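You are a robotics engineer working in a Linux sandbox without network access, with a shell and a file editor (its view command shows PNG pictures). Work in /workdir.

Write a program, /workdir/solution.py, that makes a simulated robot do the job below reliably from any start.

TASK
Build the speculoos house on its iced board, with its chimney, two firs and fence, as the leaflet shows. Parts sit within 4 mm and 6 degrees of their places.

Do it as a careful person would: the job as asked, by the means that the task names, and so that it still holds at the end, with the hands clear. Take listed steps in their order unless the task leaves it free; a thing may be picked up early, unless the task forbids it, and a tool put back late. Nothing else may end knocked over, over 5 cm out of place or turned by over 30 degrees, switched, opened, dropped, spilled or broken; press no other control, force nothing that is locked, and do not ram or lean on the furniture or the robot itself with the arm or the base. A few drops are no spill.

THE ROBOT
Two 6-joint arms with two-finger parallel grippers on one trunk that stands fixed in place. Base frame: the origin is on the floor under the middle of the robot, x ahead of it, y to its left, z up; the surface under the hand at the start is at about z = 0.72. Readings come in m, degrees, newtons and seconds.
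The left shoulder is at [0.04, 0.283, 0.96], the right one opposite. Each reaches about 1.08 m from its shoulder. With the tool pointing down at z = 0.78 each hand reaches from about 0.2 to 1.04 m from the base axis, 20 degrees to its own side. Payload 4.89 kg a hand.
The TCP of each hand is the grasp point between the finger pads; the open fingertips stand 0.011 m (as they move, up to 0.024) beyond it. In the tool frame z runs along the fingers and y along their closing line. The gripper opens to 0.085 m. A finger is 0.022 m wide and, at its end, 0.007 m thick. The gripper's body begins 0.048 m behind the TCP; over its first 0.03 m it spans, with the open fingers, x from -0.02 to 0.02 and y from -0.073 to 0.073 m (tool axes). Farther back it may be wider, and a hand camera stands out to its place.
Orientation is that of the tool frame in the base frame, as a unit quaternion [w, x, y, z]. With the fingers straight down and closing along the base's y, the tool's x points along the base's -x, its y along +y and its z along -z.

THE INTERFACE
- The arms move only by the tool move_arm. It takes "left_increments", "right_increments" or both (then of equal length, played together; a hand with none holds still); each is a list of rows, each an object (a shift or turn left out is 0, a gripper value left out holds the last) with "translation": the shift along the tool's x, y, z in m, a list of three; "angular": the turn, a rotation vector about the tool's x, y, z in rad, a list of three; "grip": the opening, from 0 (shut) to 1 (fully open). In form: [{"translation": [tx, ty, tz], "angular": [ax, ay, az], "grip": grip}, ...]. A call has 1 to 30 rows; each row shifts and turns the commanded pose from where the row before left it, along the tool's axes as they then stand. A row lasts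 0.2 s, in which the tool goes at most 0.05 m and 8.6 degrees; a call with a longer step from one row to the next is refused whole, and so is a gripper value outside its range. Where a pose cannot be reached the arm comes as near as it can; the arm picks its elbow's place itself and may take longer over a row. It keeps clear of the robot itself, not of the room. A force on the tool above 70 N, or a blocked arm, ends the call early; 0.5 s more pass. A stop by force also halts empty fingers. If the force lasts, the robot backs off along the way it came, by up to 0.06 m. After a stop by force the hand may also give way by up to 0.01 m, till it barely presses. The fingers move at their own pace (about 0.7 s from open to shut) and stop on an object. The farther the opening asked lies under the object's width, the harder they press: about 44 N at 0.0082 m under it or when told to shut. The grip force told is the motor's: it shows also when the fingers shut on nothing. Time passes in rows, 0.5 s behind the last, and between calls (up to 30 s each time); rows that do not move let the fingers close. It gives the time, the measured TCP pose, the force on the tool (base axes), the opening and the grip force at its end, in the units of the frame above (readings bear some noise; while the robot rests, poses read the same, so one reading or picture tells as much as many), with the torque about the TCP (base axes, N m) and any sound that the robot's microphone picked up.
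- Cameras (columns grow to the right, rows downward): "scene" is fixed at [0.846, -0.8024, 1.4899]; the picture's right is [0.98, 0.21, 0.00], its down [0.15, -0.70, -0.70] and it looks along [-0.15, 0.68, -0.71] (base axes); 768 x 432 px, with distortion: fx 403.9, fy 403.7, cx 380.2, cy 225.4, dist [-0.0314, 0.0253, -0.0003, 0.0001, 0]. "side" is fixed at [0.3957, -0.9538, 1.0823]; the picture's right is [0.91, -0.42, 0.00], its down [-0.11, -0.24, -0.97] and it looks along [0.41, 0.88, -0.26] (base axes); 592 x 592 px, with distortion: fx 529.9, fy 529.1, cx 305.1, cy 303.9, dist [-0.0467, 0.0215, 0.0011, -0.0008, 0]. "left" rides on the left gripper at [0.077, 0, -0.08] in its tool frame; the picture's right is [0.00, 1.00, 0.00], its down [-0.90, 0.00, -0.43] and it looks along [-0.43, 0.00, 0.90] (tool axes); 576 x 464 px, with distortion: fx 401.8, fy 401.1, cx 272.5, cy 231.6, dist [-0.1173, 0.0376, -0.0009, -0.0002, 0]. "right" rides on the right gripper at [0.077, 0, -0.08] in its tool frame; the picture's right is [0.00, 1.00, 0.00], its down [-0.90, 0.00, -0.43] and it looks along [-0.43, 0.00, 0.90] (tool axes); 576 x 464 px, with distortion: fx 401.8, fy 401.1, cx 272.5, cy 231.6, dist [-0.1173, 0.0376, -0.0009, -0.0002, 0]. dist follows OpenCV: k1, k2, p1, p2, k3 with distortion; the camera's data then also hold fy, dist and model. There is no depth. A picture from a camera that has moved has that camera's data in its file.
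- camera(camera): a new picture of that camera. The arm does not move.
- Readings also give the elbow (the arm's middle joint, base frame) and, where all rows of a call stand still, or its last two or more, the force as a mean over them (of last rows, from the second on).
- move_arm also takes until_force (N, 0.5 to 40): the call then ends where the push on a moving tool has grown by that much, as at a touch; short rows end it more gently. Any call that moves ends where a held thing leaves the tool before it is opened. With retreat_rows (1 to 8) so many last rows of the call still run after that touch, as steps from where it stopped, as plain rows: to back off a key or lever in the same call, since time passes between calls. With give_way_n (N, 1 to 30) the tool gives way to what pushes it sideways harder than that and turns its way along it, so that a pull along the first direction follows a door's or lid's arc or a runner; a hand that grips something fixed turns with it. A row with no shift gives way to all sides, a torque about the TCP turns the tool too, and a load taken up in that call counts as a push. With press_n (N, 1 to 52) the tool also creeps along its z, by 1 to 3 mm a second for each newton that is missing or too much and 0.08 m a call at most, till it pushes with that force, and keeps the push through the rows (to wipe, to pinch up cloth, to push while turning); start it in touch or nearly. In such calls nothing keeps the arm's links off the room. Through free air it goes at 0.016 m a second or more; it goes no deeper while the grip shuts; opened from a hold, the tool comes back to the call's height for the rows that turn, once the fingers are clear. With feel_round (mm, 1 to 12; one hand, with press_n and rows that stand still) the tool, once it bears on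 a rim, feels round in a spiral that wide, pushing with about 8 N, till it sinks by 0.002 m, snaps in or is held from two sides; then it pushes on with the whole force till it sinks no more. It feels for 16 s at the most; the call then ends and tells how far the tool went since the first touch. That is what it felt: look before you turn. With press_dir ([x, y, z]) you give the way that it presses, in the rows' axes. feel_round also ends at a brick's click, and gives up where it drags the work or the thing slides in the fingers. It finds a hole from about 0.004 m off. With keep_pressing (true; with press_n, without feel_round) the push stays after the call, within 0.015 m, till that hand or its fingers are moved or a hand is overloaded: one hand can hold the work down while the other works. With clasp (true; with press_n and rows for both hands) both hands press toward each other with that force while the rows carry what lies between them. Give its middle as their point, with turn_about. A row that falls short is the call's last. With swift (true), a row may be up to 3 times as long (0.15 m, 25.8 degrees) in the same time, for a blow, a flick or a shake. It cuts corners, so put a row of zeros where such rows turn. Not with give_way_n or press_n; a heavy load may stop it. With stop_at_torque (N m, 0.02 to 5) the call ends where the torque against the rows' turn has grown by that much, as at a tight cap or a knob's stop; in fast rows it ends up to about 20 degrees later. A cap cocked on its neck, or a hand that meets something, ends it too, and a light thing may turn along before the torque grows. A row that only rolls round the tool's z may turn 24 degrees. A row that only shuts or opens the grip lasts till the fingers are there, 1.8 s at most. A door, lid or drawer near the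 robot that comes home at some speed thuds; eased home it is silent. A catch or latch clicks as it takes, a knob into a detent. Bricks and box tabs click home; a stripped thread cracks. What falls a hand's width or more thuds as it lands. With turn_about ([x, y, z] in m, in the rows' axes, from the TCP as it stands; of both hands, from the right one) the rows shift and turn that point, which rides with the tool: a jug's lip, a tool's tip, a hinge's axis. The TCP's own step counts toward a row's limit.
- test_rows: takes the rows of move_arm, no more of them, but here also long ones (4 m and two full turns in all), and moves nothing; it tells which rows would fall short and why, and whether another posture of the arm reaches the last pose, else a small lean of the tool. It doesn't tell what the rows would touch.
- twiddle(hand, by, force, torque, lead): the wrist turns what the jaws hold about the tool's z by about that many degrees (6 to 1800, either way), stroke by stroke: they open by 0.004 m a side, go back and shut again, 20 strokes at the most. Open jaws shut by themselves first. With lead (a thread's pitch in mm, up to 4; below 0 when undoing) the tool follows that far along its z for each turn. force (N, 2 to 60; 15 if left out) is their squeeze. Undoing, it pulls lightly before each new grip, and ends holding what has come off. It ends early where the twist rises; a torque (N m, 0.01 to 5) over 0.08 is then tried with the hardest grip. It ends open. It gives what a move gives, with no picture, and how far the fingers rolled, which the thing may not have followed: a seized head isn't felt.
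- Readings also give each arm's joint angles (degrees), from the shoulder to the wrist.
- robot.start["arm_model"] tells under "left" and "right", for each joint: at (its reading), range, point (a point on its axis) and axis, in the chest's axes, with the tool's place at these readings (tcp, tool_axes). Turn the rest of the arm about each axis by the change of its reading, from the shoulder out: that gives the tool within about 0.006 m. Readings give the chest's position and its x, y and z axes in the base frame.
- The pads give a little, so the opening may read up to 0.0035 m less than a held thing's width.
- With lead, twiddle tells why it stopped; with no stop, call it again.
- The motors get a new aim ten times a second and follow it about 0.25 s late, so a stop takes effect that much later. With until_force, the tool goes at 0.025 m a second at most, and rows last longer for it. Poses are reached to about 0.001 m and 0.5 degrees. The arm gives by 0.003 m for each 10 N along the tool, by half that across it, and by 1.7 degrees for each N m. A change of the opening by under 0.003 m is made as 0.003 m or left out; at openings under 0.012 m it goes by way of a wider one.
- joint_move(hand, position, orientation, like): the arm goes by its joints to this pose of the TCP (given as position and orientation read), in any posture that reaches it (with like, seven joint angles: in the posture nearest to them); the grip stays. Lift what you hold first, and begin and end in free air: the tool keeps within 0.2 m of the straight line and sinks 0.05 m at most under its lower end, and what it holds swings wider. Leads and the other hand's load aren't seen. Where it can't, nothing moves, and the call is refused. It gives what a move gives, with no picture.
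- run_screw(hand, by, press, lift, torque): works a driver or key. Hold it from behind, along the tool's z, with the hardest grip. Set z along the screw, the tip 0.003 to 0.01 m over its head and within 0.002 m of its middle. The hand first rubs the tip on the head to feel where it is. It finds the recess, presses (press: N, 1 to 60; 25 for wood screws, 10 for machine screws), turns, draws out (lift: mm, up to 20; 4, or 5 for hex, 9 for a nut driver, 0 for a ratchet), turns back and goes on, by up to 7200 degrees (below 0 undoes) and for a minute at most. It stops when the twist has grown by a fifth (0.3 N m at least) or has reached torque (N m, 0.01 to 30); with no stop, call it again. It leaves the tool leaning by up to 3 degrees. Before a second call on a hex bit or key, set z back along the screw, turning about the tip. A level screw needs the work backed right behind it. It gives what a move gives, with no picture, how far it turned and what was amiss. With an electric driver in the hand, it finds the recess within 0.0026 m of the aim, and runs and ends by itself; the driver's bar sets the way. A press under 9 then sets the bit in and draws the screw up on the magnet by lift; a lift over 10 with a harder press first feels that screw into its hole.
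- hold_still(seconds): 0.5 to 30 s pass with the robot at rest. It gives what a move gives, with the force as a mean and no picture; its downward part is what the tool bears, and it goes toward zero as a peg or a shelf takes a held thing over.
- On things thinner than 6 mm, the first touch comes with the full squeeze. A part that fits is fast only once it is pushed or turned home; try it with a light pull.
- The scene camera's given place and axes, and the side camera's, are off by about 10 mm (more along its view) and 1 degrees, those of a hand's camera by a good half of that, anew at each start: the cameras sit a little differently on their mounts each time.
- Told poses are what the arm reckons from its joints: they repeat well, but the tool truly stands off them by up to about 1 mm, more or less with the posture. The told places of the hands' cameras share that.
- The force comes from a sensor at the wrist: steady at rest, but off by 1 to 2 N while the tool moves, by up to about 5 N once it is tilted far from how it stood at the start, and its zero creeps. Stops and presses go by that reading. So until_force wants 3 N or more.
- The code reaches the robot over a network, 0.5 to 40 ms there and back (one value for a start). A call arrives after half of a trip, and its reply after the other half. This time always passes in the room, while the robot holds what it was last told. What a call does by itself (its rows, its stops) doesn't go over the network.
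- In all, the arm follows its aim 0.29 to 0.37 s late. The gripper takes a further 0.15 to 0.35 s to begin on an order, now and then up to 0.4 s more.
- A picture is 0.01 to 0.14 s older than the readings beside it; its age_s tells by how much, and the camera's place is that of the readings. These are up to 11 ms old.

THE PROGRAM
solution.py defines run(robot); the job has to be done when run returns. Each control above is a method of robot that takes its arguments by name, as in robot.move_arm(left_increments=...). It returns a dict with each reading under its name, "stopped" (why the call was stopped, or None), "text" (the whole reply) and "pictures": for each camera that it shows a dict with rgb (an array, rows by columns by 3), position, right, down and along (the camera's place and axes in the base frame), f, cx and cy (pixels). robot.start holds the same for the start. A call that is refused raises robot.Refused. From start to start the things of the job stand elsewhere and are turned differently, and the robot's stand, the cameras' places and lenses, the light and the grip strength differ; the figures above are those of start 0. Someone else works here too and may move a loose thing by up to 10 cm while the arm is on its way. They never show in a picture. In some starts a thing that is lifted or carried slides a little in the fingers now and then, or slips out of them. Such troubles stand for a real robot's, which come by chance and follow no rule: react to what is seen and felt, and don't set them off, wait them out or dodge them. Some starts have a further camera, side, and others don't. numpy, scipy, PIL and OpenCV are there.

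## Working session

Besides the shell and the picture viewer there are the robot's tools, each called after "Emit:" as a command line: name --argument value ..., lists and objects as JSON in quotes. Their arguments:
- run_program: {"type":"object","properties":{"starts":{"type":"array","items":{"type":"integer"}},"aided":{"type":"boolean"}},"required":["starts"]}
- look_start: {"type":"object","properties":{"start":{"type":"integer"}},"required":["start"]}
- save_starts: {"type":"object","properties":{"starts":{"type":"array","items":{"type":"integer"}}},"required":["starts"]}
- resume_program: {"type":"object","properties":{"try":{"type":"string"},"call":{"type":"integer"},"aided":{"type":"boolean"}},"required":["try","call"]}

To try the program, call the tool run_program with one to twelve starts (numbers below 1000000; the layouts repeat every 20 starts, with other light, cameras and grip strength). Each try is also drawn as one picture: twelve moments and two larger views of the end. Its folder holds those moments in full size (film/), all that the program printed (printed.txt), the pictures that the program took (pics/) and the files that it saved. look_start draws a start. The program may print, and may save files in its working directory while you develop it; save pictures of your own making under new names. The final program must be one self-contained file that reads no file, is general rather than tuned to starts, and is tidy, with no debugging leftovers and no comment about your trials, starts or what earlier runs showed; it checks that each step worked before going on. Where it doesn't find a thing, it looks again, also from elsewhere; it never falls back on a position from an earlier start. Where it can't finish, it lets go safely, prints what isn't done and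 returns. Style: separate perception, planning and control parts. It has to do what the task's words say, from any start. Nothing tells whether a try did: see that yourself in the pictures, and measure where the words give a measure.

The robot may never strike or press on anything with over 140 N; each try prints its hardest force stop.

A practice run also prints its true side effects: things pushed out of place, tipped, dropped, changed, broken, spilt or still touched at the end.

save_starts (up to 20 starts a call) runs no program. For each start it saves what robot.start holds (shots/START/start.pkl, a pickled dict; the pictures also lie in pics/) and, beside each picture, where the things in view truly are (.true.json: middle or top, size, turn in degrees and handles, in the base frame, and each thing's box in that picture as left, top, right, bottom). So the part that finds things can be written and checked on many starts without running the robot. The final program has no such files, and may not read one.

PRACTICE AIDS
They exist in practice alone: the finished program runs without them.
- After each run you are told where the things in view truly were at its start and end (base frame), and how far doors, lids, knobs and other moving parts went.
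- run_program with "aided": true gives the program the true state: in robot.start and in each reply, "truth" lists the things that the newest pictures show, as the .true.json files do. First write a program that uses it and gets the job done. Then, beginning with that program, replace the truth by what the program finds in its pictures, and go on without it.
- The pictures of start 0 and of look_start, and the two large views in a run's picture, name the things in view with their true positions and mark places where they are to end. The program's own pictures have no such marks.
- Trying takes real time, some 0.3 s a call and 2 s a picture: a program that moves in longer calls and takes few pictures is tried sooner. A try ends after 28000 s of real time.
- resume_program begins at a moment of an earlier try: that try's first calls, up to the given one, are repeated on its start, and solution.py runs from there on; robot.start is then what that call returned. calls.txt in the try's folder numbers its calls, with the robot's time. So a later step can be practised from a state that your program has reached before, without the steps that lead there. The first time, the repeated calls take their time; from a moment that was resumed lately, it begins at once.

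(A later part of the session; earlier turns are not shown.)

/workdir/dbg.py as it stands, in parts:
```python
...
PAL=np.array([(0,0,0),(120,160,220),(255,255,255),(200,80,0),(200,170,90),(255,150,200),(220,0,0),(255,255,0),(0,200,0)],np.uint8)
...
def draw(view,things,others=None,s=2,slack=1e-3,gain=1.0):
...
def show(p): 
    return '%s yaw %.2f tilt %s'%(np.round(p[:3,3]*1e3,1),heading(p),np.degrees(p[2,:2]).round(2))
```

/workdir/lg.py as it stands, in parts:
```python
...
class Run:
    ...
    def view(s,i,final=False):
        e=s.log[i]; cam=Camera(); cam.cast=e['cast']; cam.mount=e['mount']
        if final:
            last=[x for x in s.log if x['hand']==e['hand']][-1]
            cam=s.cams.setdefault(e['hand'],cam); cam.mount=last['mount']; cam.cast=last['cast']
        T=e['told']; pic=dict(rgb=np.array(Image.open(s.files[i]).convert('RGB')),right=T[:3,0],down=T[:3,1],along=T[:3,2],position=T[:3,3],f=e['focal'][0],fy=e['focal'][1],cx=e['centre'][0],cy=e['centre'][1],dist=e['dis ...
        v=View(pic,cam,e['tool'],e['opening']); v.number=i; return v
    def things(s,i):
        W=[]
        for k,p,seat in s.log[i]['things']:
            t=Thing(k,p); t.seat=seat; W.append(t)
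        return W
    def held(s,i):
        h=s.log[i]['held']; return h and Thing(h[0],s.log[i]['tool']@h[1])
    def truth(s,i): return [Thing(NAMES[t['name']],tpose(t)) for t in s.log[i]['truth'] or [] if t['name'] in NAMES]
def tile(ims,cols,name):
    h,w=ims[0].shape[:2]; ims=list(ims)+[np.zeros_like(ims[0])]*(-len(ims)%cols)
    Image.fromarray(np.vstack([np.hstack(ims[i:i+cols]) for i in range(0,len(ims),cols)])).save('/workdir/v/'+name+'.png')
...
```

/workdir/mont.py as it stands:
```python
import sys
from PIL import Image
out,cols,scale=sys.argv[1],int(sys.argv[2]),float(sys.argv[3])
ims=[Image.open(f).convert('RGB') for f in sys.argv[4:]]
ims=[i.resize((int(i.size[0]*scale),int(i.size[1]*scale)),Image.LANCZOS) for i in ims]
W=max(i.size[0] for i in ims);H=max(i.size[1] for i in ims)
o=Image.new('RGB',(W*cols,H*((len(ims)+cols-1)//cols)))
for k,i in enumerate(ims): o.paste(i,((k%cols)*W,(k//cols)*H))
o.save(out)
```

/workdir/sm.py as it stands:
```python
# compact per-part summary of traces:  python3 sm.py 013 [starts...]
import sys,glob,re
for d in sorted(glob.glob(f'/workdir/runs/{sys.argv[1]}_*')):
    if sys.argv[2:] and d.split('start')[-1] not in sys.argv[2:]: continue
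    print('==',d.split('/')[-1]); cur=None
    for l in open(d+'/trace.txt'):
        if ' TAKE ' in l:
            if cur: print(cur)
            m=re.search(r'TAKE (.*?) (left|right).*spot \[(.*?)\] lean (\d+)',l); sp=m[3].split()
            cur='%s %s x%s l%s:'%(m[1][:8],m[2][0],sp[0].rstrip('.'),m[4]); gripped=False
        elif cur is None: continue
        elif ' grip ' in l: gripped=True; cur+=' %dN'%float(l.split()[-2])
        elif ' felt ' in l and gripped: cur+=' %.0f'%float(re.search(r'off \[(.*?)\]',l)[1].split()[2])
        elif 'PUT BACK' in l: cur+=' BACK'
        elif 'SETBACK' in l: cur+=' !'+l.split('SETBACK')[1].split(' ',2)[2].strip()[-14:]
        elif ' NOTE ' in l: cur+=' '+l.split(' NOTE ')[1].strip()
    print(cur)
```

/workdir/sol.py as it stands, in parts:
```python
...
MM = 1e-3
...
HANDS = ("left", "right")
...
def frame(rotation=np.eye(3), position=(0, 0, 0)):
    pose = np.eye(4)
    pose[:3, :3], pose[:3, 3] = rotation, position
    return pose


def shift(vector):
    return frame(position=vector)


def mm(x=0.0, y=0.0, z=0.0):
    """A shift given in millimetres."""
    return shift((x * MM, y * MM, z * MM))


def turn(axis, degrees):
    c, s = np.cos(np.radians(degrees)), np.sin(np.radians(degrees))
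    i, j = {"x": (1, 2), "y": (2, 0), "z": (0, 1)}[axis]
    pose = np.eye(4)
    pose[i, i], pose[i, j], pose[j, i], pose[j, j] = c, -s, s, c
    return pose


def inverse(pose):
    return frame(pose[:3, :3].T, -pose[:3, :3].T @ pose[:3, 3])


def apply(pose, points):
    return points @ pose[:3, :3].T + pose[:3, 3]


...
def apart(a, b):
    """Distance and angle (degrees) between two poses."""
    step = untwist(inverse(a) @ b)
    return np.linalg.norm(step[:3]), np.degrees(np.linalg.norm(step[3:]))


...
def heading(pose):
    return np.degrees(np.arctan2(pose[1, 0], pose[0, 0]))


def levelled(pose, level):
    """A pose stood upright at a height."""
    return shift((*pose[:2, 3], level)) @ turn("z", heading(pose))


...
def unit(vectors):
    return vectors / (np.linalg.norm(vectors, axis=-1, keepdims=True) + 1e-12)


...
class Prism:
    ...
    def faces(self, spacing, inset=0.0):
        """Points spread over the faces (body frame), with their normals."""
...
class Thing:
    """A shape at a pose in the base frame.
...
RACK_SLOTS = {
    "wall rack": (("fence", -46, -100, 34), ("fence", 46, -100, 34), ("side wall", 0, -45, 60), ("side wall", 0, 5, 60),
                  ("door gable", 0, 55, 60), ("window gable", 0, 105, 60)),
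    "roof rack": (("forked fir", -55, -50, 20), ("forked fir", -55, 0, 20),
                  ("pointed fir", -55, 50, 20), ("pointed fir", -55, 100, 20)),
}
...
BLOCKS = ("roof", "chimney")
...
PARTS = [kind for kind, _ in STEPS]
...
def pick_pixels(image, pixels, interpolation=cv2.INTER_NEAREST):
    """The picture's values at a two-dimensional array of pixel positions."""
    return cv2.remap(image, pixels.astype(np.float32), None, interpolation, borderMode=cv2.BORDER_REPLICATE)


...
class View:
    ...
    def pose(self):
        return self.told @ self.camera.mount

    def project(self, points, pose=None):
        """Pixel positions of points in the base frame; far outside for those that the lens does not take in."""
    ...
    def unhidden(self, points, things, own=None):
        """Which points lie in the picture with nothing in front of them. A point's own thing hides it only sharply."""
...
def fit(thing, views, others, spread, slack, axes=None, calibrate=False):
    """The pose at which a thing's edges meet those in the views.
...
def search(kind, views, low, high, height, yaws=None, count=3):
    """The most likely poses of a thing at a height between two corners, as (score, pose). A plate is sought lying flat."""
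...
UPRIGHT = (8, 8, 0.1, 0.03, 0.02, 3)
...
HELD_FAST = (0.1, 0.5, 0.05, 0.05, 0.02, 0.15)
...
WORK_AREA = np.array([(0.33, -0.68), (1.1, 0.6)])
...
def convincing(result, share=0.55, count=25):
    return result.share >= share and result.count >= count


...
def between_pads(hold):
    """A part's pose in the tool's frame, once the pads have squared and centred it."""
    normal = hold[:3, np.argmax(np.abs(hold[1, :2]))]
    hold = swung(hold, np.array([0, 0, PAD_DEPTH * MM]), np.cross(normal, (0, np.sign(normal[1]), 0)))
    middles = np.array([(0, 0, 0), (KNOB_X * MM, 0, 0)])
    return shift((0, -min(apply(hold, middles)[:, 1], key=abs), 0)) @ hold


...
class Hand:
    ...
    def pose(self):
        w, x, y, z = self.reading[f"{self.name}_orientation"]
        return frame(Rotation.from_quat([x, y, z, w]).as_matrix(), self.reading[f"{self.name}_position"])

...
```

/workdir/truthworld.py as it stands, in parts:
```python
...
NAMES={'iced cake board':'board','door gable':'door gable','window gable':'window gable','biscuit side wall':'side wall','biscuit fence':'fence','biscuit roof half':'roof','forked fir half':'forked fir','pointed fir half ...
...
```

View /workdir/v/a.png

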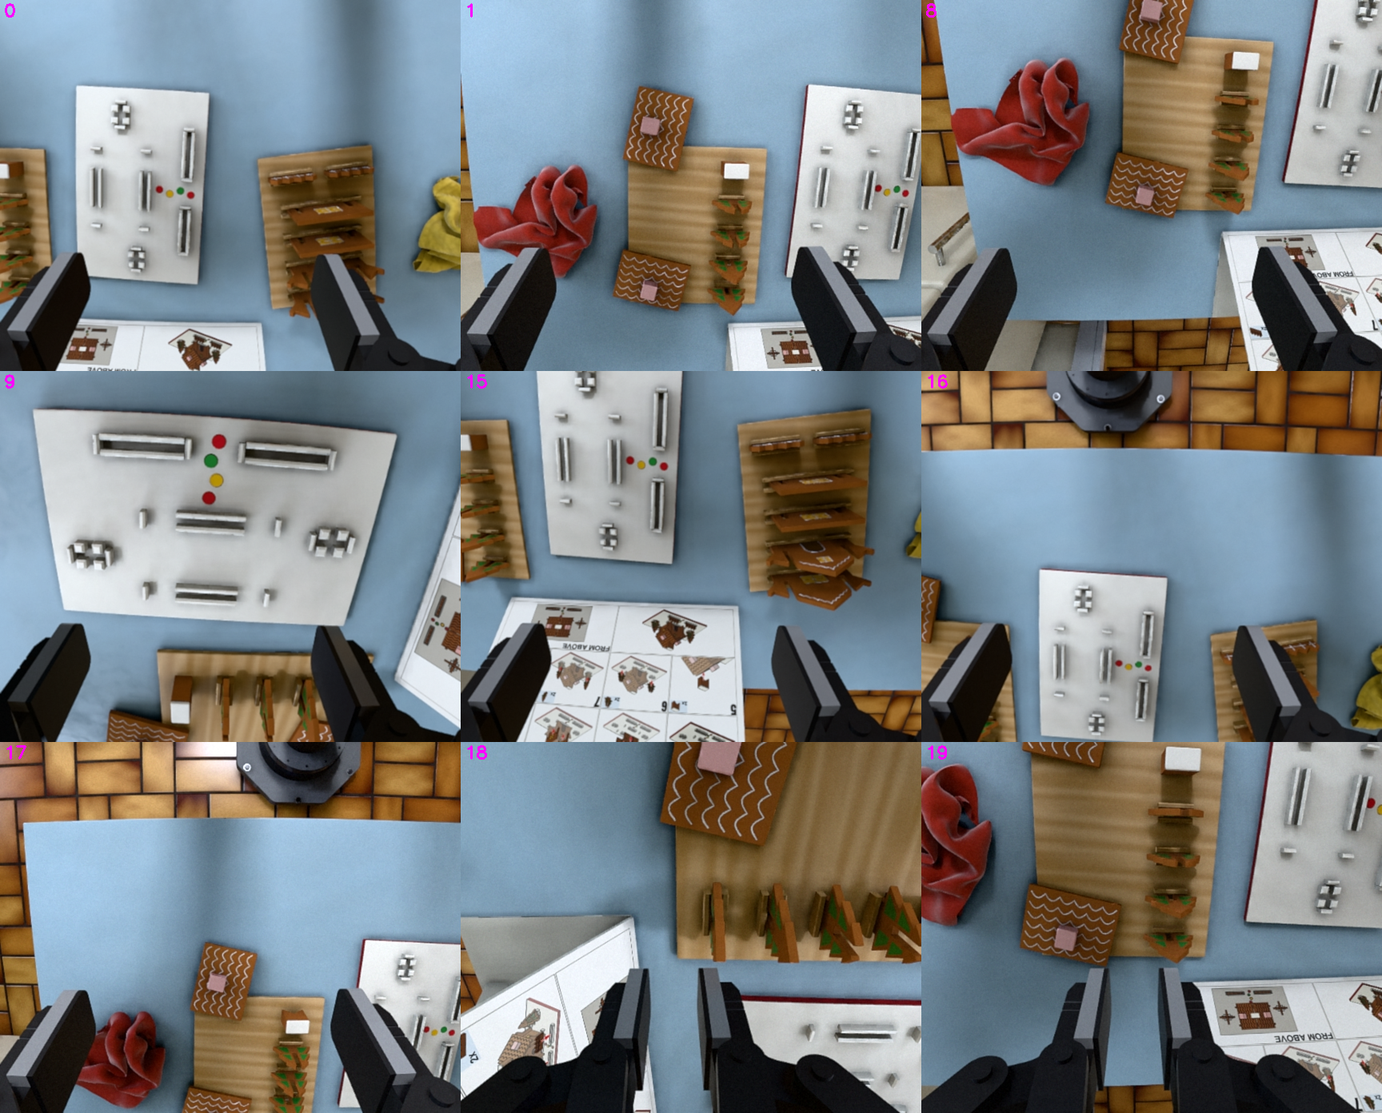

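```bash
cd /workdir && cat dbg.py | head -60; cat > col2.py <<'EOF'
from lg import *
import sys
np.set_printoptions(suppress=True,linewidth=200,precision=1)
for d in sorted(glob.glob('runs/013_*')):
    r=Run(d.split('/')[-1])
    for hand in HANDS:
        acc={'wood':[], 'bis':[]}
        for i,e in enumerate(r.log):
            if e['hand']!=hand or e['held'] or i>45: continue
            v=r.view(i,True); W=r.things(i) if i>17 and '116' not in d else r.truth(i)
            if i<=17 or '116' in d: W=[t for t in W if t.kind not in ('leaflet',)]
            for t in W:
                if t.kind in RACK_SLOTS: key='wood'
                elif t.kind in ('side wall','door gable','window gable','forked fir','pointed fir','fence'): key='bis'
                else: continue
                p,n=t.shape.prisms[0].faces(4*MM,3*MM); P=apply(t.pose,p); N=n@t.pose[:3,:3].T
                ok=np.sum(unit(v.pose[:3,3]-P)*N,1)>0.4
                if key=='bis': ok&=np.abs(n[:,1])>0.5
                else: ok&=n[:,2]>0.5
                if not ok.any(): continue
                P=P[ok]; ok=v.unhidden(P,W,t); P=P[ok]
                if len(P): acc[key].append(pick_pixels(cv2.GaussianBlur(v.rgb,(0,0),0.6),v.project(P)[None])[0])
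        out=''
        for k in acc:
            if not acc[k]: continue
            c=np.concatenate(acc[k]).astype(np.float32); h=cv2.cvtColor(c[None],cv2.COLOR_RGB2HSV)[0]
            h=h[(h[:,0]>14)&(h[:,0]<(45 if k=='wood' else 36))&(h[:,1]>0.3)]
            out+=' %s H%s S%s V%s'%(k,np.percentile(h[:,0],(10,50,90)).round(1),np.percentile(h[:,1]*100,(10,50,90)).round().astype(int),np.percentile(h[:,2],(10,50,90)).round().astype(int))
        print(d[-3:],hand[0],out)
EOF
OMP_NUM_THREADS=1 python3 col2.py
```

```text
from truthworld import *
from tools import loadcam,sheet
from xlib import q2R
from PIL import Image
PAL=np.array([(0,0,0),(120,160,220),(255,255,255),(200,80,0),(200,170,90),(255,150,200),(220,0,0),(255,255,0),(0,200,0)],np.uint8)
def mkview(pic,cam,opening=85,tool=None):
    axes=np.column_stack([pic[n] for n in('right','down','along')])
    if tool is None: tool=frame(axes,pic['position'])@inverse(CAMERA_MOUNT)
    return View(pic,cam,tool,opening)
def draw(view,things,others=None,s=2,slack=1e-3,gain=1.0):
    im=cv2.resize(np.clip(view.rgb*gain,0,255).astype(np.uint8),None,fx=s,fy=s,interpolation=cv2.INTER_CUBIC)
    cs,_=cv2.findContours(cv2.resize(view.free,None,fx=s,fy=s,interpolation=0),cv2.RETR_LIST,cv2.CHAIN_APPROX_NONE); cv2.drawContours(im,cs,-1,(255,0,255),1)
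    for t in things:
        oth=[o for o in (others if others is not None else things) if o is not t]
        e=contours(t.kind); P=apply(t.pose,e.points); ok=view.unhidden(P,[t]+oth,t)
        for u in view.project(P[ok]): cv2.circle(im,tuple(np.round((u+.5)*s-.5).astype(int)),0,(0,255,255),-1)
        m=match_edges(view,t,oth,slack)
        if m is None: continue
        r=np.sum((view.project(apply(t.pose,m.points))-m.pixels)*m.normals,1)
        for u,d in zip(m.pixels,r): cv2.circle(im,tuple(np.round((u+.5)*s-.5).astype(int)),1,(0,255,0) if abs(d)<.7 else (255,255,0) if abs(d)<1.5 else (255,0,0),-1)
    return im
def show(p): 
    return '%s yaw %.2f tilt %s'%(np.round(p[:3,3]*1e3,1),heading(p),np.degrees(p[2,:2]).round(2))
101 l  wood H[31.2 34.1 36.2] S[39 63 95] V[ 49  99 157] bis H[20.9 26.2 29.5] S[ 78  97 100] V[37 70 86]
101 r  wood H[32.9 34.4 36.9] S[41 52 80] V[ 71 119 159] bis H[23.5 26.3 27.3] S[88 93 97] V[40 62 87]
102 l  wood H[31.7 34.7 36.7] S[41 62 95] V[ 53 110 160] bis H[23.  26.9 29.8] S[80 96 99] V[ 45  82 102]
102 r  wood H[32.4 34.9 37.3] S[42 57 80] V[ 65 104 151] bis H[23.2 27.9 34. ] S[ 58  86 100] V[37 48 98]
103 l  wood H[31.  33.7 35.9] S[39 60 93] V[ 56 112 170] bis H[23.1 26.9 29.5] S[74 95 99] V[ 40  81 112]
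103 r  wood H[31.8 33.5 35.1] S[40 47 73] V[ 90 140 171] bis H[26.1 27.2 28.1] S[83 86 94] V[ 57  93 105]
104 l  wood H[31.4 33.8 36.1] S[41 64 96] V[ 50 103 159] bis H[23.1 26.9 29.6] S[74 96 99] V[ 43  78 107]
104 r  wood H[32.7 34.3 36.4] S[46 60 84] V[ 63  99 134] bis H[23.5 27.  28.2] S[90 93 98] V[41 72 85]
105 l  wood H[32.2 34.5 36.8] S[40 63 96] V[ 55 111 176] bis H[24.1 27.5 30.3] S[ 80  97 100] V[ 48  82 101]
105 r  wood H[32.7 34.  36.7] S[38 46 76] V[ 73 145 171] bis H[26.1 28.3 34.1] S[76 87 96] V[ 48  81 112]
107 l  wood H[32.2 34.2 35.9] S[46 66 96] V[ 48  94 135] bis H[23.4 26.8 28.3] S[75 95 99] V[40 66 98]
107 r  wood H[31.9 34.4 36.7] S[42 59 86] V[ 72 107 151] bis H[24.9 27.6 29.6] S[83 88 96] V[ 48  92 117]
109 l  wood H[32.6 34.9 36.8] S[43 61 93] V[ 57 108 152] bis H[21.9 26.8 30.8] S[77 96 99] V[ 43  73 104]
109 r  wood H[32.7 35.3 37.5] S[40 55 76] V[ 85 123 168] bis H[26.1 28.1 30. ] S[84 93 98] V[ 49  74 106]
111 l  wood H[32.4 34.3 36.3] S[42 64 96] V[ 47  99 154] bis H[24.6 27.5 29. ] S[73 94 99] V[ 50  83 111]
111 r  wood H[32.9 34.3 36.6] S[40 51 86] V[ 68 131 175] bis H[23.4 27.3 31.6] S[67 91 98] V[ 37  69 102]
113 l  wood H[31.6 34.1 35.8] S[43 62 96] V[ 50 101 149] bis H[21.8 26.8 29.1] S[ 74  97 100] V[38 75 97]
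113 r  wood H[32.3 34.4 36.7] S[41 57 79] V[ 77 115 162] bis H[24.7 27.1 32.4] S[68 92 97] V[ 50  79 100]
116 l  wood H[34.2 35.3 37.1] S[43 56 89] V[ 61 114 153] bis H[24.4 28.2 31. ] S[60 89 97] V[ 47  78 114]
116 r  wood H[33.1 35.1 37.3] S[40 50 73] V[ 84 130 169] bis H[26.6 28.1 34.4] S[64 84 96] V[ 53  85 128]
117 l  wood H[32.7 34.7 36.7] S[40 59 93] V[ 58 111 175] bis H[25.5 28.  29.9] S[60 86 98] V[ 58 100 144]
117 r  wood H[33.2 34.5 36.4] S[40 53 84] V[ 69 123 179] bis H[25.5 28.2 30.9] S[78 88 97] V[ 53  87 124]
118 l  wood H[31.7 34.  36.1] S[39 60 95] V[ 49 104 166] bis H[22.6 26.5 29.8] S[68 96 99] V[ 46  77 109]
118 r  wood H[32.3 34.6 37.1] S[37 52 77] V[ 73 113 173] bis H[26.  27.7 29.7] S[84 88 92] V[ 60  91 101]
```

```bash
cd /workdir && cat t12.py | head -30; cat > t13.py <<'EOF'
from lg import *
r=Run('013_start116'); views=[r.view(i,True) for i in range(16)]
for s,p in search('wall rack',views,*WORK_AREA,0.729,None,4): print(round(s,2),show(p))
T=Thing('wall rack',shift((0.82,0.344,0.729))@turn('z',-82)); 
for ids in ([15],[0],[15,0],[15,0,11]):
    res=fit(T,[views[i] for i in ids],[],UPRIGHT,8*MM); print(ids,show(res.pose),res[1:])
ims=[draw(views[i],[T],s=1.5 and 2,slack=8e-3) for i in (15,0)]
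tile(ims,2,'a')
EOF
OMP_NUM_THREADS=1 python3 t13.py; python3 mont.py v/a.png 1 0.7 v/a.png
```

```text
# offline survey check on logged views
from lg import *
import sys
r=Run(sys.argv[1]); n=int(sys.argv[2])
vs=[r.view(i,final=True) for i in range(n)]
sc=Scene(); unknown=Thing("unknown", shift(UP * sc.table), Shape([block((300, 1300), (-800, 800), (0, 135))])); sc.things.append(unknown)
for c in r.cams.values(): c.mount=np.eye(4)
sc.board=sc.seek('board',vs[:2],missed=unknown); print(show(sc.board.pose))
b=Builder.__new__(Builder); b.scene=sc
b.calibrate(vs[2:8]); b.calibrate(vs[8:14]); sc.things=[sc.board]
print(sc.take_stock(vs)); sc.map_table(vs)
for t in sc.things: print(t.kind,show(t.pose))
for k in ('roof','side wall','forked fir','board'):
    t=sc.loose(k)[0]; p=t.pose; sc.put(t,shift((.05,-.04,0))@p) if k in('roof','board') else sc.put([q for q in sc.things if t in sc.riders(q)][0],shift((.05,-.04,0))@[q for q in sc.things if t in sc.riders(q)][0].pose)
    print(k,sc.relocate(t,vs[:1] if k=='side wall' else vs[1:2]),apart(p,t.pose))
0.93 [820. 340. 729.] yaw -84.00 tilt [0. 0.]
0.55 [930. 355. 729.] yaw -84.00 tilt [0. 0.]
0.44 [ 815. -215.  729.] yaw 88.00 tilt [0. 0.]
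0.37 [1035.  305.  729.] yaw -112.00 tilt [0. 0.]
[15] [820.1 344.  729. ] yaw -82.79 tilt [ 0. -0.] (0.8461538461538461, 264)
[0] [820.2 340.6 729. ] yaw -82.87 tilt [-0. -0.] (0.9263157894736842, 264)
[15, 0] [819.8 343.1 729. ] yaw -82.76 tilt [ 0. -0.] (0.5343383584589615, 319)
[15, 0, 11] [820.1 343.8 729. ] yaw -82.77 tilt [0. 0.] (0.4314516129032258, 321)
```

View /workdir/v/a.png

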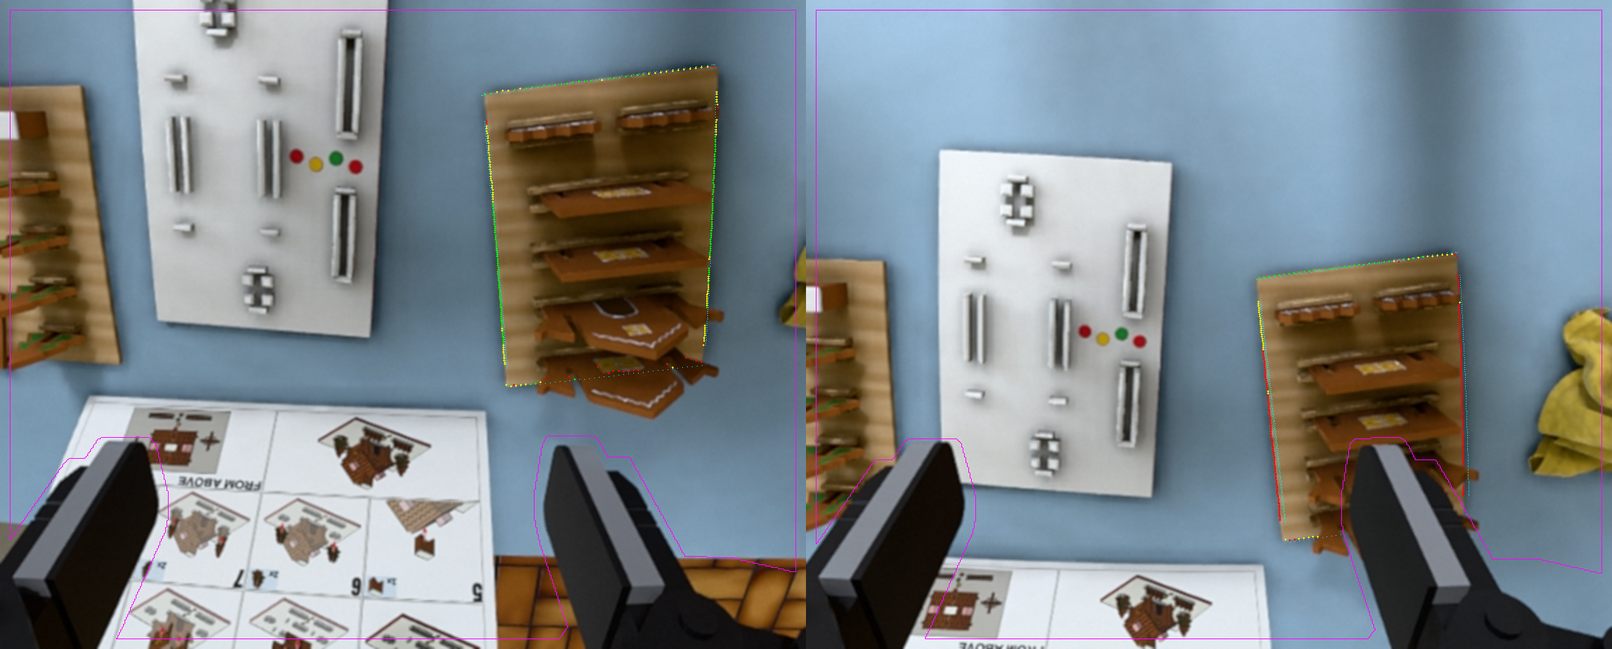

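```bash
cd /workdir
cat > t13.py <<'EOF'
from lg import *
import json
np.set_printoptions(suppress=True,linewidth=220,precision=1)
for d in sorted(glob.glob('runs/013_*'))[::2]+['runs/013_start116']:
    r=Run(d.split('/')[-1]); out=[]
    B=[t for t in r.things(18) if t.kind=='board'][0]
    for i in range(16):
        v=r.view(i,True); f=fit(B,[v],[],UPRIGHT,5*MM); j=json.load(open(r.files[i][:-4]+'.json'))
        e=(f.pose-B.pose)[:2,3]*1e3
        out.append('%s%s(%.1f,%.1f)'%(r.log[i]['hand'][0],'' if f.count>150 else '?',*e))
    print(d[-3:],'age',j.get('age_s'),' '.join(out))
print(j.keys())
EOF
OMP_NUM_THREADS=1 python3 t13.py; head -30 runs/013_start116/calls.txt | cut -c1-120
```

```text
101 age 0.031 l(-0.9,-0.7) r(1.0,1.3) r(1.0,0.9) r(1.2,0.7) r(0.6,0.7) r(1.3,0.3) r(0.9,0.4) r(0.9,0.8) r(0.5,1.4) l(0.0,-0.1) l(-0.1,0.0) l(-0.0,-0.2) l(0.1,0.2) l(-0.1,-0.1) l(0.0,0.1) l(-0.7,0.5)
103 age 0.042 l(-0.1,-0.5) r(0.8,0.1) r(0.9,0.0) r(1.5,0.1) r(0.8,-0.1) r(1.3,-0.2) r(1.2,-0.1) r(0.9,-0.1) r?(0.8,0.1) l(-0.1,-0.0) l(0.1,-0.0) l(-0.7,0.2) l(0.2,0.1) l(0.1,-0.1) l(-0.1,0.0) l(-0.0,-0.5)
105 age 0.041 l?(-1.7,-0.4) r(0.6,0.6) r(1.0,0.9) r(1.6,0.7) r(0.9,0.6) r(1.2,0.5) r(1.1,0.7) r(1.0,0.6) r?(-0.2,-0.3) l(-0.1,-0.1) l(0.2,0.2) l(-0.1,-0.1) l(0.1,0.1) l(-0.1,-0.1) l(0.0,0.1) l?(-1.7,0.5)
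109 age 0.04 l(-0.1,-0.9) r(0.8,2.0) r(0.5,1.1) r(0.0,1.2) r(0.6,1.1) r(0.5,1.2) r(0.3,1.1) r(0.3,1.3) r(0.2,1.6) l(-0.1,-0.2) l(0.0,0.2) l(0.1,-0.2) l(-0.1,0.1) l(0.0,0.0) l(-0.0,-0.0) l(-0.4,-0.1)
113 age 0.093 l(-0.8,-0.4) r(-3.2,1.5) r(-0.8,1.6) r(-0.6,1.4) r(-1.2,1.2) r(-0.9,1.5) r(-1.1,1.2) r(-0.8,2.4) r?(-3.5,0.6) l(0.0,-0.1) l(-0.1,0.0) l(-0.2,-0.0) l(0.1,-0.1) l(-0.2,0.1) l(0.2,0.0) l(-0.1,0.2)
117 age 0.032 l(1.3,0.3) r(-0.2,1.7) r(1.7,-0.9) r(1.5,-1.4) r(1.1,-1.1) r(1.5,-1.2) r(1.5,-1.0) r(1.5,-0.9) r(-1.5,0.3) l(-0.1,-0.2) l(-0.0,0.3) l(-0.2,-0.2) l(0.1,0.1) l(0.1,0.1) l(0.0,-0.1) l(0.6,0.0)
116 age 0.089 l(-1.7,-2.4) r(2.7,-0.1) r(1.8,0.4) r(2.0,-0.1) r(1.4,0.2) r(2.2,-0.0) r(2.0,0.1) r(1.6,0.1) r?(3.0,-0.4) l(0.2,-0.1) l(-0.3,0.0) l(-0.4,0.1) l(0.2,-0.1) l(0.1,0.1) l(-0.0,0.1) l(-1.3,0.7)
dict_keys(['position', 'right', 'down', 'along', 'f', 'cx', 'cy', 'fy', 'dist', 'model', 'age_s'])
1 1.3 s move_arm
2 2.4 s move_arm
3 3.6 s move_arm
4 6.5 s move_arm
5 7.8 s move_arm
6 9.5 s move_arm
7 9.5 s camera
8 13.3 s move_arm
9 14.3 s hold_still
10 15.3 s hold_still
11 16.4 s move_arm
12 17.4 s move_arm
13 20.6 s move_arm
14 21.6 s hold_still
15 22.7 s hold_still
16 22.7 s camera
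17 26.2 s move_arm
18 28.5 s move_arm
19 28.5 s camera
20 30.9 s move_arm
21 30.9 s camera
22 33.0 s move_arm
23 33.1 s camera
24 34.9 s move_arm
25 36.0 s hold_still
26 37.0 s hold_still
27 37.0 s camera
28 39.0 s move_arm
29 39.0 s camera
30 41.1 s move_arm
```

```bash
cd /workdir && cat > tr.py <<'EOF'
# truth of house parts relative to the true board for each logged picture: python3 tr.py 013_start104 from to [kind]
from lg import *
import sys
np.set_printoptions(suppress=True,linewidth=220,precision=1)
r=Run(sys.argv[1]); last={}
for i in range(int(sys.argv[2]),min(int(sys.argv[3]),len(r.log))):
    tr=r.log[i]['truth'] or []; B=[t for t in r.things(i) if t.kind=='board'][0]
    out=[]
    for k,t in enumerate(tr):
        if t['name'] not in NAMES or NAMES[t['name']] not in PARTS: continue
        if sys.argv[4:] and sys.argv[4] not in t['name']: continue
        c=apply(inverse(B.pose),np.array(t['centre']))*1e3
        if not sys.argv[4:] and (abs(c[0])>160 or abs(c[1])>105): continue
        s='%s %s y%.0f t%d'%(NAMES[t['name']][:6],c.round(0).astype(int),(t['yaw']-heading(B.pose)+90)%180-90,t['tilt'])
        if s not in last: out.append(s); last[s]=1
    if out: print(i,r.log[i]['hand'][0],'held' if r.log[i]['held'] else '',' | '.join(out))
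EOF
python3 tr.py 013_start104 18 60; python3 tr.py 013_start104 36 60 wall; echo; python3 tr.py 013_start107 18 40;  python3 tr.py 013_start113 72 90 forked; grep -A32 "TAKE side wall" runs/013_start104/trace.txt | sed -n 18,50p | cut -c1-120 | grep -v stop
```

```text
19 l held door g [ -1 -12 129] y-0 t0
20 l held door g [ -2 -13  79] y-0 t0
21 l  door g [  0 -11  62] y-1 t0
25 l held window [  1  67 129] y-0 t0
26 l held door g [ -1 -12  62] y-1 t0 | window [ 1 67 79] y-0 t0
27 l  door g [ -3 -11  62] y-1 t0 | window [-2 68 62] y0 t0
31 l held side w [-43  28 185] y-90 t0
32 l held door g [  0 -12  62] y-1 t0 | window [ 1 67 62] y-0 t0 | side w [-44  27 136] y90 t1
33 l  door g [  0 -12  62] y-0 t0 | window [ 0 67 62] y-0 t0 | side w [-43  28  38] y90 t0
37 l held side w [ 43  26 185] y90 t0
38 l held door g [  1 -11  62] y-0 t0 | window [ 1 68 62] y-0 t0 | side w [-42  29  38] y90 t0 | side w [ 44  26 136] y90 t0
39 l  door g [ -1 -11  62] y-0 t0 | window [ 0 64 62] y-1 t4 | side w [-43  29  38] y89 t0
36 l held side w [-43  28  38] y90 t0 | side w [298 -18  36] y5 t0
37 l held side w [ 43  26 185] y90 t0
38 l held side w [-42  29  38] y90 t0 | side w [ 44  26 136] y90 t0
39 l  side w [-43  29  38] y89 t0 | side w [296 -18  35] y5 t0

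19 l held door g [  1 -12 129] y-0 t0
20 l held door g [  1 -12  79] y-0 t0
21 l  door g [ -1 -11  62] y-0 t0
25 l held window [  1  68 129] y-0 t0
26 l held window [ 0 67 80] y-0 t0
27 l  door g [ -1 -12  62] y0 t0 | window [-3 68 66] y0 t4
31 l held side w [-43  29 186] y-90 t0
32 l held window [-3 69 66] y-0 t4 | side w [-44  29 136] y90 t1
33 l  door g [  0 -21  62] y0 t8 | window [ 0 67 62] y0 t0
36 l held side w [-43  30 186] y-90 t0
37 l held door g [  0 -20  62] y-0 t8 | window [-1 68 62] y-0 t0 | side w [-43  30 136] y90 t1
38 l  door g [  0 -11  62] y0 t0 | window [ 0 68 62] y0 t0 | side w [-44  29  38] y-90 t0
72 r  forked [253   8  34] y8 t0 | forked [119  30  37] y-0 t0
74 r held forked [253   7  34] y9 t0
75 r held forked [-118    0  101] y-0 t0
76 r held forked [-117    0   50] y-0 t0 | forked [119  29  37] y-0 t0
77 r  forked [254   5  34] y9 t0 | forked [118  29  37] y-0 t0
 228.5    fit side wall [33] [0.8 0.1 0. ] [-0.   0.   0.3] 0.97 172 
 228.5 PLACED
 228.5 TAKE side wall left [633.3 262.6 729. ] y-88.9 t[-0.  0.] spot [ 0.  0. 58.] lean 0
 237.1    fit side wall [34] [-4.   2.6 -0. ] [-0. -0.  1.] 0.93 274 
 239.0    fit side wall [35] [ 1.5 -0.   0.1] [-0.  -0.   0.2] 0.82 172 
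 239.0    fit side wall [34, 35] [-1.4 -0.   0. ] [-0.  -0.  -0.1] 0.83 424 
 245.2    felt False off [-0.1 -0.1 -0.1] dF [ 0.3 -0.2 -0.3] sq 0.0
 248.0    grip True 6.8 mm 7.2 N
 248.0    fit HELD side wall [36] [-14.2   1.7  -1.6] [-0.   6.6  0.3] 0.43 59 
 248.0    fit HELD side wall [36] [0.1 1.6 0. ] [-0.   0.   0.2] 0.53 60 
 249.3    TRUE in hand side wall [-0.6  0.5 -0.2 -0.2  0.1]
 253.9    TRUE in hand side wall [-2.4  0.1  0.4 -0.2 -0. ]
 253.9    fit HELD side wall [37] [ 2.2  0.3 -0.1] [-0.   0.2  0.1] 0.70 74 
 253.9    fit HELD side wall [37] [0.  0.3 0. ] [-0.   0.   0.1] 0.57 52 
 253.9    fit board [37] [-1.6 -1.   0. ] [-0.  0. -0.] 1.00 300 
 255.9    fit HELD side wall [38] [-4.5  1.  -5.3] [-0.   5.2  0.2] 0.58 68 
 255.9    fit HELD side wall [38] [ 0.  1. -0.] [-0.   0.   0.2] 0.58 57 
 255.9    fit board [38] [ 1.4 -0.4  0. ] [-0.  0.  0.] 1.00 232 
 263.2    TRUE in hand side wall [-1.8 -1.2 -1.3  1.9 -0. ]
 264.2    felt True off [ 0.9  0.5 38.4] dF [ 0.1  0.2 -0.1] sq 39.0
 266.1    lean [ 0.6 -0.  -0.6]
 269.2    felt True off [-0.3  0.5 37. ] dF [-0.4  0.2  0.8] sq 38.7
 272.0    lean [ 0.4  0.3 -2.7]
 276.2    felt True off [ 0.8 -0.3 36.7] dF [-0.3  0.5  1. ] sq 39.0
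 279.0    lean [ 0.9  0.3 -4.3]
 283.1    felt True off [ 0.3  0.6 36.5] dF [-0.5 -0.6  1. ] sq 38.5
 285.9    lean [ 0.2  0.1 -2.8]
 290.1    felt True off [ 0.1 -0.  37. ] dF [0.3 0.2 1.6] sq 38.0
```

```bash
cd /workdir
cat > ev.py <<'EOF'
# offline: error of (held part - board) at the low hover, against the truth
from lg import *
import sys, sol
np.set_printoptions(suppress=True,linewidth=220,precision=2)
def carries(r):
    out=[];i=0;L=r.log
    while i<len(L):
        if L[i]['held'] and not L[i-1]['held']:
            j=i
            while j+1<len(L) and L[j+1]['held']: j+=1
            if j>i: out.append((i,j))
            i=j
        i+=1
    return out
def evaluate(name,settings):
    r=Run(name); V={}
    def view(i):
        if i not in V: V[i]=r.view(i,True)
        return V[i]
    B0=[t for t in r.things(18) if t.kind=='board'][0]; res={k:[] for k in settings}
    for key,(extra,zb,zp) in settings.items():
        for h,close,far in (('right',range(2,8),(1,8)),('left',range(9,15),(0,15))):
            vs=[view(i) for i in list(close)+(list(far) if extra else [])]
            fit(Thing('board',levelled(B0.pose,.732)),vs,[],(8,8,.1,.03,.02,3),3*MM,calibrate=True)
        for g,l in carries(r):
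            kind=r.log[g]['held'][0]
            if kind in BLOCKS or not r.log[l]['truth']: continue
            W=r.things(g); P0=r.log[g]['tool']@r.log[g]['held'][1]
            part=min((t for t in W if t.kind==kind),key=lambda t:apart(t.pose,P0)[0]); oth=[t for t in W if t is not part]
            f=fit(Thing(kind,levelled(part.pose,.729)),[view(g-2),view(g-1)],oth,(8,8,zp,.03,.02,3),3*MM)
            hold=between_pads(inverse(r.log[g]['tool'])@f.pose); T=r.log[l]['tool']
            W=r.things(l); B=[t for t in W if t.kind=='board'][0]; held=Thing(kind,T@hold); oth=[t for t in W if t is not B and not(t.kind==kind and apart(t.pose,held.pose)[0]<.07 and t.seat is None)]
            hf=fit(held,[view(l)],oth+[B],HELD_FAST,2*MM,T@mm(z=12))
            if convincing(hf): held.pose=hf.pose
            tb=[t for t in r.log[l]['truth'] if 'board' in t['name']]; tp=[t for t in r.log[l]['truth'] if NAMES.get(t['name'])==kind]
            if not tb or not tp: continue
            tp=min(tp,key=lambda t:np.linalg.norm(held.centre-t['centre']))
            e=[]
            for vs in ([view(l)],[view(l-1),view(l)]):
                fb=fit(Thing('board',levelled(B.pose,.732)),vs,oth+[held],(8,8,zb,.03,.02,3),4*MM)
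                d=(np.array(tp['centre'])-tb[0]['centre'])-(held.centre-fb.pose[:3,3]); d[2]=0
                e+=list((d@T[:3,:3])[:2]*1e3)
            res[key].append(e)
    return res
if __name__=='__main__':
    S={'now':(0,.1,.1),'far':(1,.1,.1),'far z1':(1,1,1),'far zb1':(1,1,.1),'far zp1':(1,.1,1)}
    allr={k:[] for k in S}
    for s in sys.argv[1:]:
        res=evaluate('013_start'+s,S)
        for k in S: allr[k]+=res[k]
        print(s,len(res['now']),' | '.join('%s %s'%(k,np.mean(res[k],0)[:2]) for k in S),flush=True)
    pickle.dump(allr,open('v/ev%s.pkl'%sys.argv[1],'wb'))
EOF
export OMP_NUM_THREADS=1; (python3 ev.py 101 103 105 109 113 > v/e1.txt 2>&1 &) ; time python3 ev.py 102 104 107 111 117 118 > v/e2.txt 2>&1; sleep 20; cat v/e1.txt v/e2.txt; python3 -c "
import pickle,numpy as np
np.set_printoptions(suppress=True,precision=2)
a,b=[pickle.load(open('v/ev%d.pkl'%s,'rb')) for s in (101,102)]
for k in a: e=np.array(a[k]+b[k]); print(k,len(e),'mean',e.mean(0),'rms',np.sqrt((e**2).mean(0)),'max',np.abs(e).max(0))"
```

```text
101 10 now [ 0.67 -0.39] | far [ 0.62 -0.4 ] | far z1 [ 0.44 -0.38] | far zb1 [ 0.65 -0.4 ] | far zp1 [ 0.41 -0.38]
103 11 now [0.58 0.14] | far [0.51 0.2 ] | far z1 [0.39 0.18] | far zb1 [0.61 0.17] | far zp1 [0.29 0.21]
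105 5 now [-8.07 -4.  ] | far [-8.24 -3.67] | far z1 [-8.55 -3.71] | far zb1 [-8.34 -3.7 ] | far zp1 [-8.45 -3.69]
109 10 now [-0.49  0.41] | far [-0.43  0.4 ] | far z1 [-0.8   0.38] | far zb1 [-0.4   0.38] | far zp1 [-0.82  0.39]
113 6 now [-0.83 -0.44] | far [-0.91 -0.28] | far z1 [-1.11 -0.48] | far zb1 [-0.8  -0.47] | far zp1 [-1.2  -0.48]
102 10 now [0.85 0.09] | far [0.84 0.09] | far z1 [0.43 0.07] | far zb1 [0.9  0.08] | far zp1 [0.37 0.08]
104 4 now [-0.58 -0.65] | far [-0.98  0.87] | far z1 [-1.21  0.9 ] | far zb1 [-1.03  0.89] | far zp1 [-1.15  0.87]
107 5 now [-1.49 -0.11] | far [-1.55  0.11] | far z1 [-1.65  0.1 ] | far zb1 [-1.52  0.12] | far zp1 [-1.68  0.09]
111 3 now [0.4  1.24] | far [0.37 1.15] | far z1 [0.21 1.15] | far zb1 [0.37 1.16] | far zp1 [0.21 1.15]
117 4 now [ 0.13 -1.11] | far [ 0.59 -0.77] | far z1 [ 0.41 -0.74] | far zb1 [ 0.61 -0.76] | far zp1 [ 0.39 -0.75]
118 4 now [-0.36 -0.1 ] | far [-0.52 -0.51] | far z1 [-0.52 -0.54] | far zb1 [-0.38 -0.5 ] | far zp1 [-0.67 -0.55]
now 72 mean [-0.53 -0.34 -0.48 -0.38] rms [5.61 2.47 5.6  2.5 ] max [46.45 19.84 46.45 19.84]
far 72 mean [-0.57 -0.2  -0.54 -0.23] rms [5.6  2.46 5.6  2.47] max [46.44 19.84 46.44 19.84]
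far z1 72 mean [-0.8  -0.23 -0.81 -0.24] rms [5.62 2.46 5.61 2.47] max [46.59 19.84 46.59 19.84]
far zb1 72 mean [-0.53 -0.23 -0.54 -0.24] rms [5.6  2.46 5.59 2.47] max [46.44 19.84 46.44 19.84]
far zp1 72 mean [-0.83 -0.22 -0.81 -0.24] rms [5.63 2.46 5.61 2.47] max [46.59 19.84 46.59 19.84]
real	0m53.808s
user	0m52.798s
sys	0m0.654s
```

```bash
cd /workdir
for s in 117 118; do grep -E "fit chimney" runs/013_start$s/trace.txt | cut -c1-110; done; grep -A1 "fit HELD roof" runs/013_start107/trace.txt | grep board | cut -c1-110|head -4; for s in 104 113; do grep -B6 -m1 "had moved" <(sed -n '/PUT BACK/,$p' runs/013_start$s/trace.txt | tail -22)| cut -c1-110; done; cat > t13.py <<'EOF'
from lg import *
ims=[]
for s,ids,p in (('117',(1,8),(0.729,-0.325,.75)),('118',(1,17),(0.435,-0.289,.74))):
    r=Run('013_start'+s); views=[r.view(i,True) for i in range(18)]
    for sc,q in search('chimney',views,*WORK_AREA,0.7245,None,4): print(s,round(sc,2),show(q))
    for i in ids:
        v=views[i]; u=np.clip(v.project(np.array([p]))[0].astype(int),60,400)
        im=np.hstack([np.clip(v.rgb,0,255).astype(np.uint8)[u[1]-60:u[1]+60,u[0]-60:u[0]+60],PAL[v.labels][u[1]-60:u[1]+60,u[0]-60:u[0]+60]])
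        ims.append(cv2.resize(im,None,fx=2.5,fy=2.5,interpolation=0))
tile(ims,2,'a')
EOF
OMP_NUM_THREADS=1 python3 t13.py
```

```text
  79.0    fit chimney [2, 8, 1] [ 5.3 -0.4  6.6] [-2.7 -2.5 -6.1] 0.53 415 
  79.0    fit chimney [8] [0. 0. 0.] [0. 0. 0.] 0.00 0 
  79.0    fit chimney [2, 8, 1] [-8.8  0.3  6.6] [-2.6 -2.6 -6.1] 0.53 412 
  79.0    fit chimney [2, 8, 1] [-19.4  -1.7   6.6] [2.5 2.7 2.1] 0.53 411 
  97.7    fit chimney [2, 8, 1] [ 2.5 -0.2  6.6] [-2.6 -2.5 -6.1] 0.53 412 
  97.7    fit chimney [17] [-8.5 -3.   2.5] [-3.5 14.2  9.4] 0.36 63 
  97.7    fit chimney [17] [-11.4   9.    0.9] [16.4  0.1  7.4] 0.43 89 
  97.7    fit chimney [16] [-6.2 -5.1  2.9] [ -3.5  -0.3 -15. ] 0.25 49 
  77.4    fit chimney [15, 0, 13] [-13.7 -10.5  -2.1] [-9.7 29.1 25.6] 0.23 144 
  77.4    fit chimney [15, 0] [-10.5   2.6  18.9] [-3.4  5.9  9.9] 0.32 108 
  77.4    fit chimney [15, 0, 13] [  3.5  -0.1 -14.1] [-4.7 -8.8 27.2] 0.19 100 
  77.4    fit chimney [0] [-1.2  0.6  0.1] [0.8 1.9 2.1] 0.25 40 
  94.2    fit chimney [17] [-2.1  3.  -2. ] [ 5.5  3.8 -3.3] 0.45 112 
  94.2    fit chimney [15, 0, 13] [ -3.6 -21.4  -6.3] [-30.5  21.5  25.6] 0.23 101 
  94.2    fit chimney [0] [0. 0. 0.] [0. 0. 0.] 0.00 0 
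  94.2    fit chimney [15, 0, 16] [0. 0. 0.] [0. 0. 0.] 0.00 0 
 483.2    fit board [48] [ 0.  -1.2 -0. ] [-0.  -0.   0.2] 0.67 24 
 540.2    fit board [53] [ 0.  -0.7 -0. ] [-0.  -0.   0.1] 0.69 25 
 542.3    fit board [54] [0.  0.1 0. ] [ 0.   0.  -0.1] 0.76 22 
 603.7    fit board [59] [ 0.  -0.5 -0. ] [-0. -0.  0.] 0.69 24 
 343.1    fit wall rack [41] [ 2.3 -3.   0. ] [ 0. -0.  0.] 1.00 253 
 343.1    fit side wall [41] [ 3.3 -1.2  0. ] [ 0.  -0.   0.1] 0.93 182 
 343.1    fit side wall [41] [-7.1 -2.5  0. ] [-0.  0.  0.] 0.50 88 
 343.1    fit side wall [41] [-8.7 -1.2  0. ] [ 0.  -0.   0.1] 0.93 182 
 343.1    fit side wall [41] [ 6.4 -1.6 -0. ] [ 0.   0.  -0.8] 0.54 94 
 343.1    fit side wall [41] [-1.1 -1.3 -0. ] [ 0. -0.  0.] 0.53 94 
 343.1 SETBACK Setback the side wall had moved
 762.7    fit roof rack [79] [-0.7  0.2 -0. ] [ 0.   0.  -1.2] 0.98 275 
 762.7    fit forked fir [79] [0.3 0.  0. ] [ 0.   0.  -0.5] 0.76 145 
 762.7    fit forked fir [79] [12.3 -0.   0. ] [ 0.   0.  -0.5] 0.75 143 
 762.7    fit forked fir [79] [-11.7   0.    0. ] [ 0.   0.  -0.5] 0.76 144 
 762.7    fit forked fir [79] [ 1.7  0.8 -0. ] [ 0.   0.  -7.5] 0.27 49 
 762.7    fit forked fir [79] [-0.9  0.2 -0. ] [ 0.  -0.   4.9] 0.25 47 
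 762.7 SETBACK Setback the forked fir had moved
117 0.81 [ 730.  -326.   724.5] yaw 47.72 tilt [0. 0.]
117 0.74 [ 336.  -240.   724.5] yaw 38.18 tilt [0. 0.]
117 0.73 [ 352.  -226.   724.5] yaw -140.49 tilt [0. 0.]
117 0.52 [330.  130.  724.5] yaw -25.96 tilt [0. 0.]
118 1.0 [ 434.  -290.   724.5] yaw 152.70 tilt [0. 0.]
118 0.51 [842.  166.  724.5] yaw -45.05 tilt [0. 0.]
118 0.5 [ 910.  -644.   724.5] yaw -45.05 tilt [0. 0.]
118 0.48 [ 448.  -298.   724.5] yaw -25.96 tilt [0. 0.]
```

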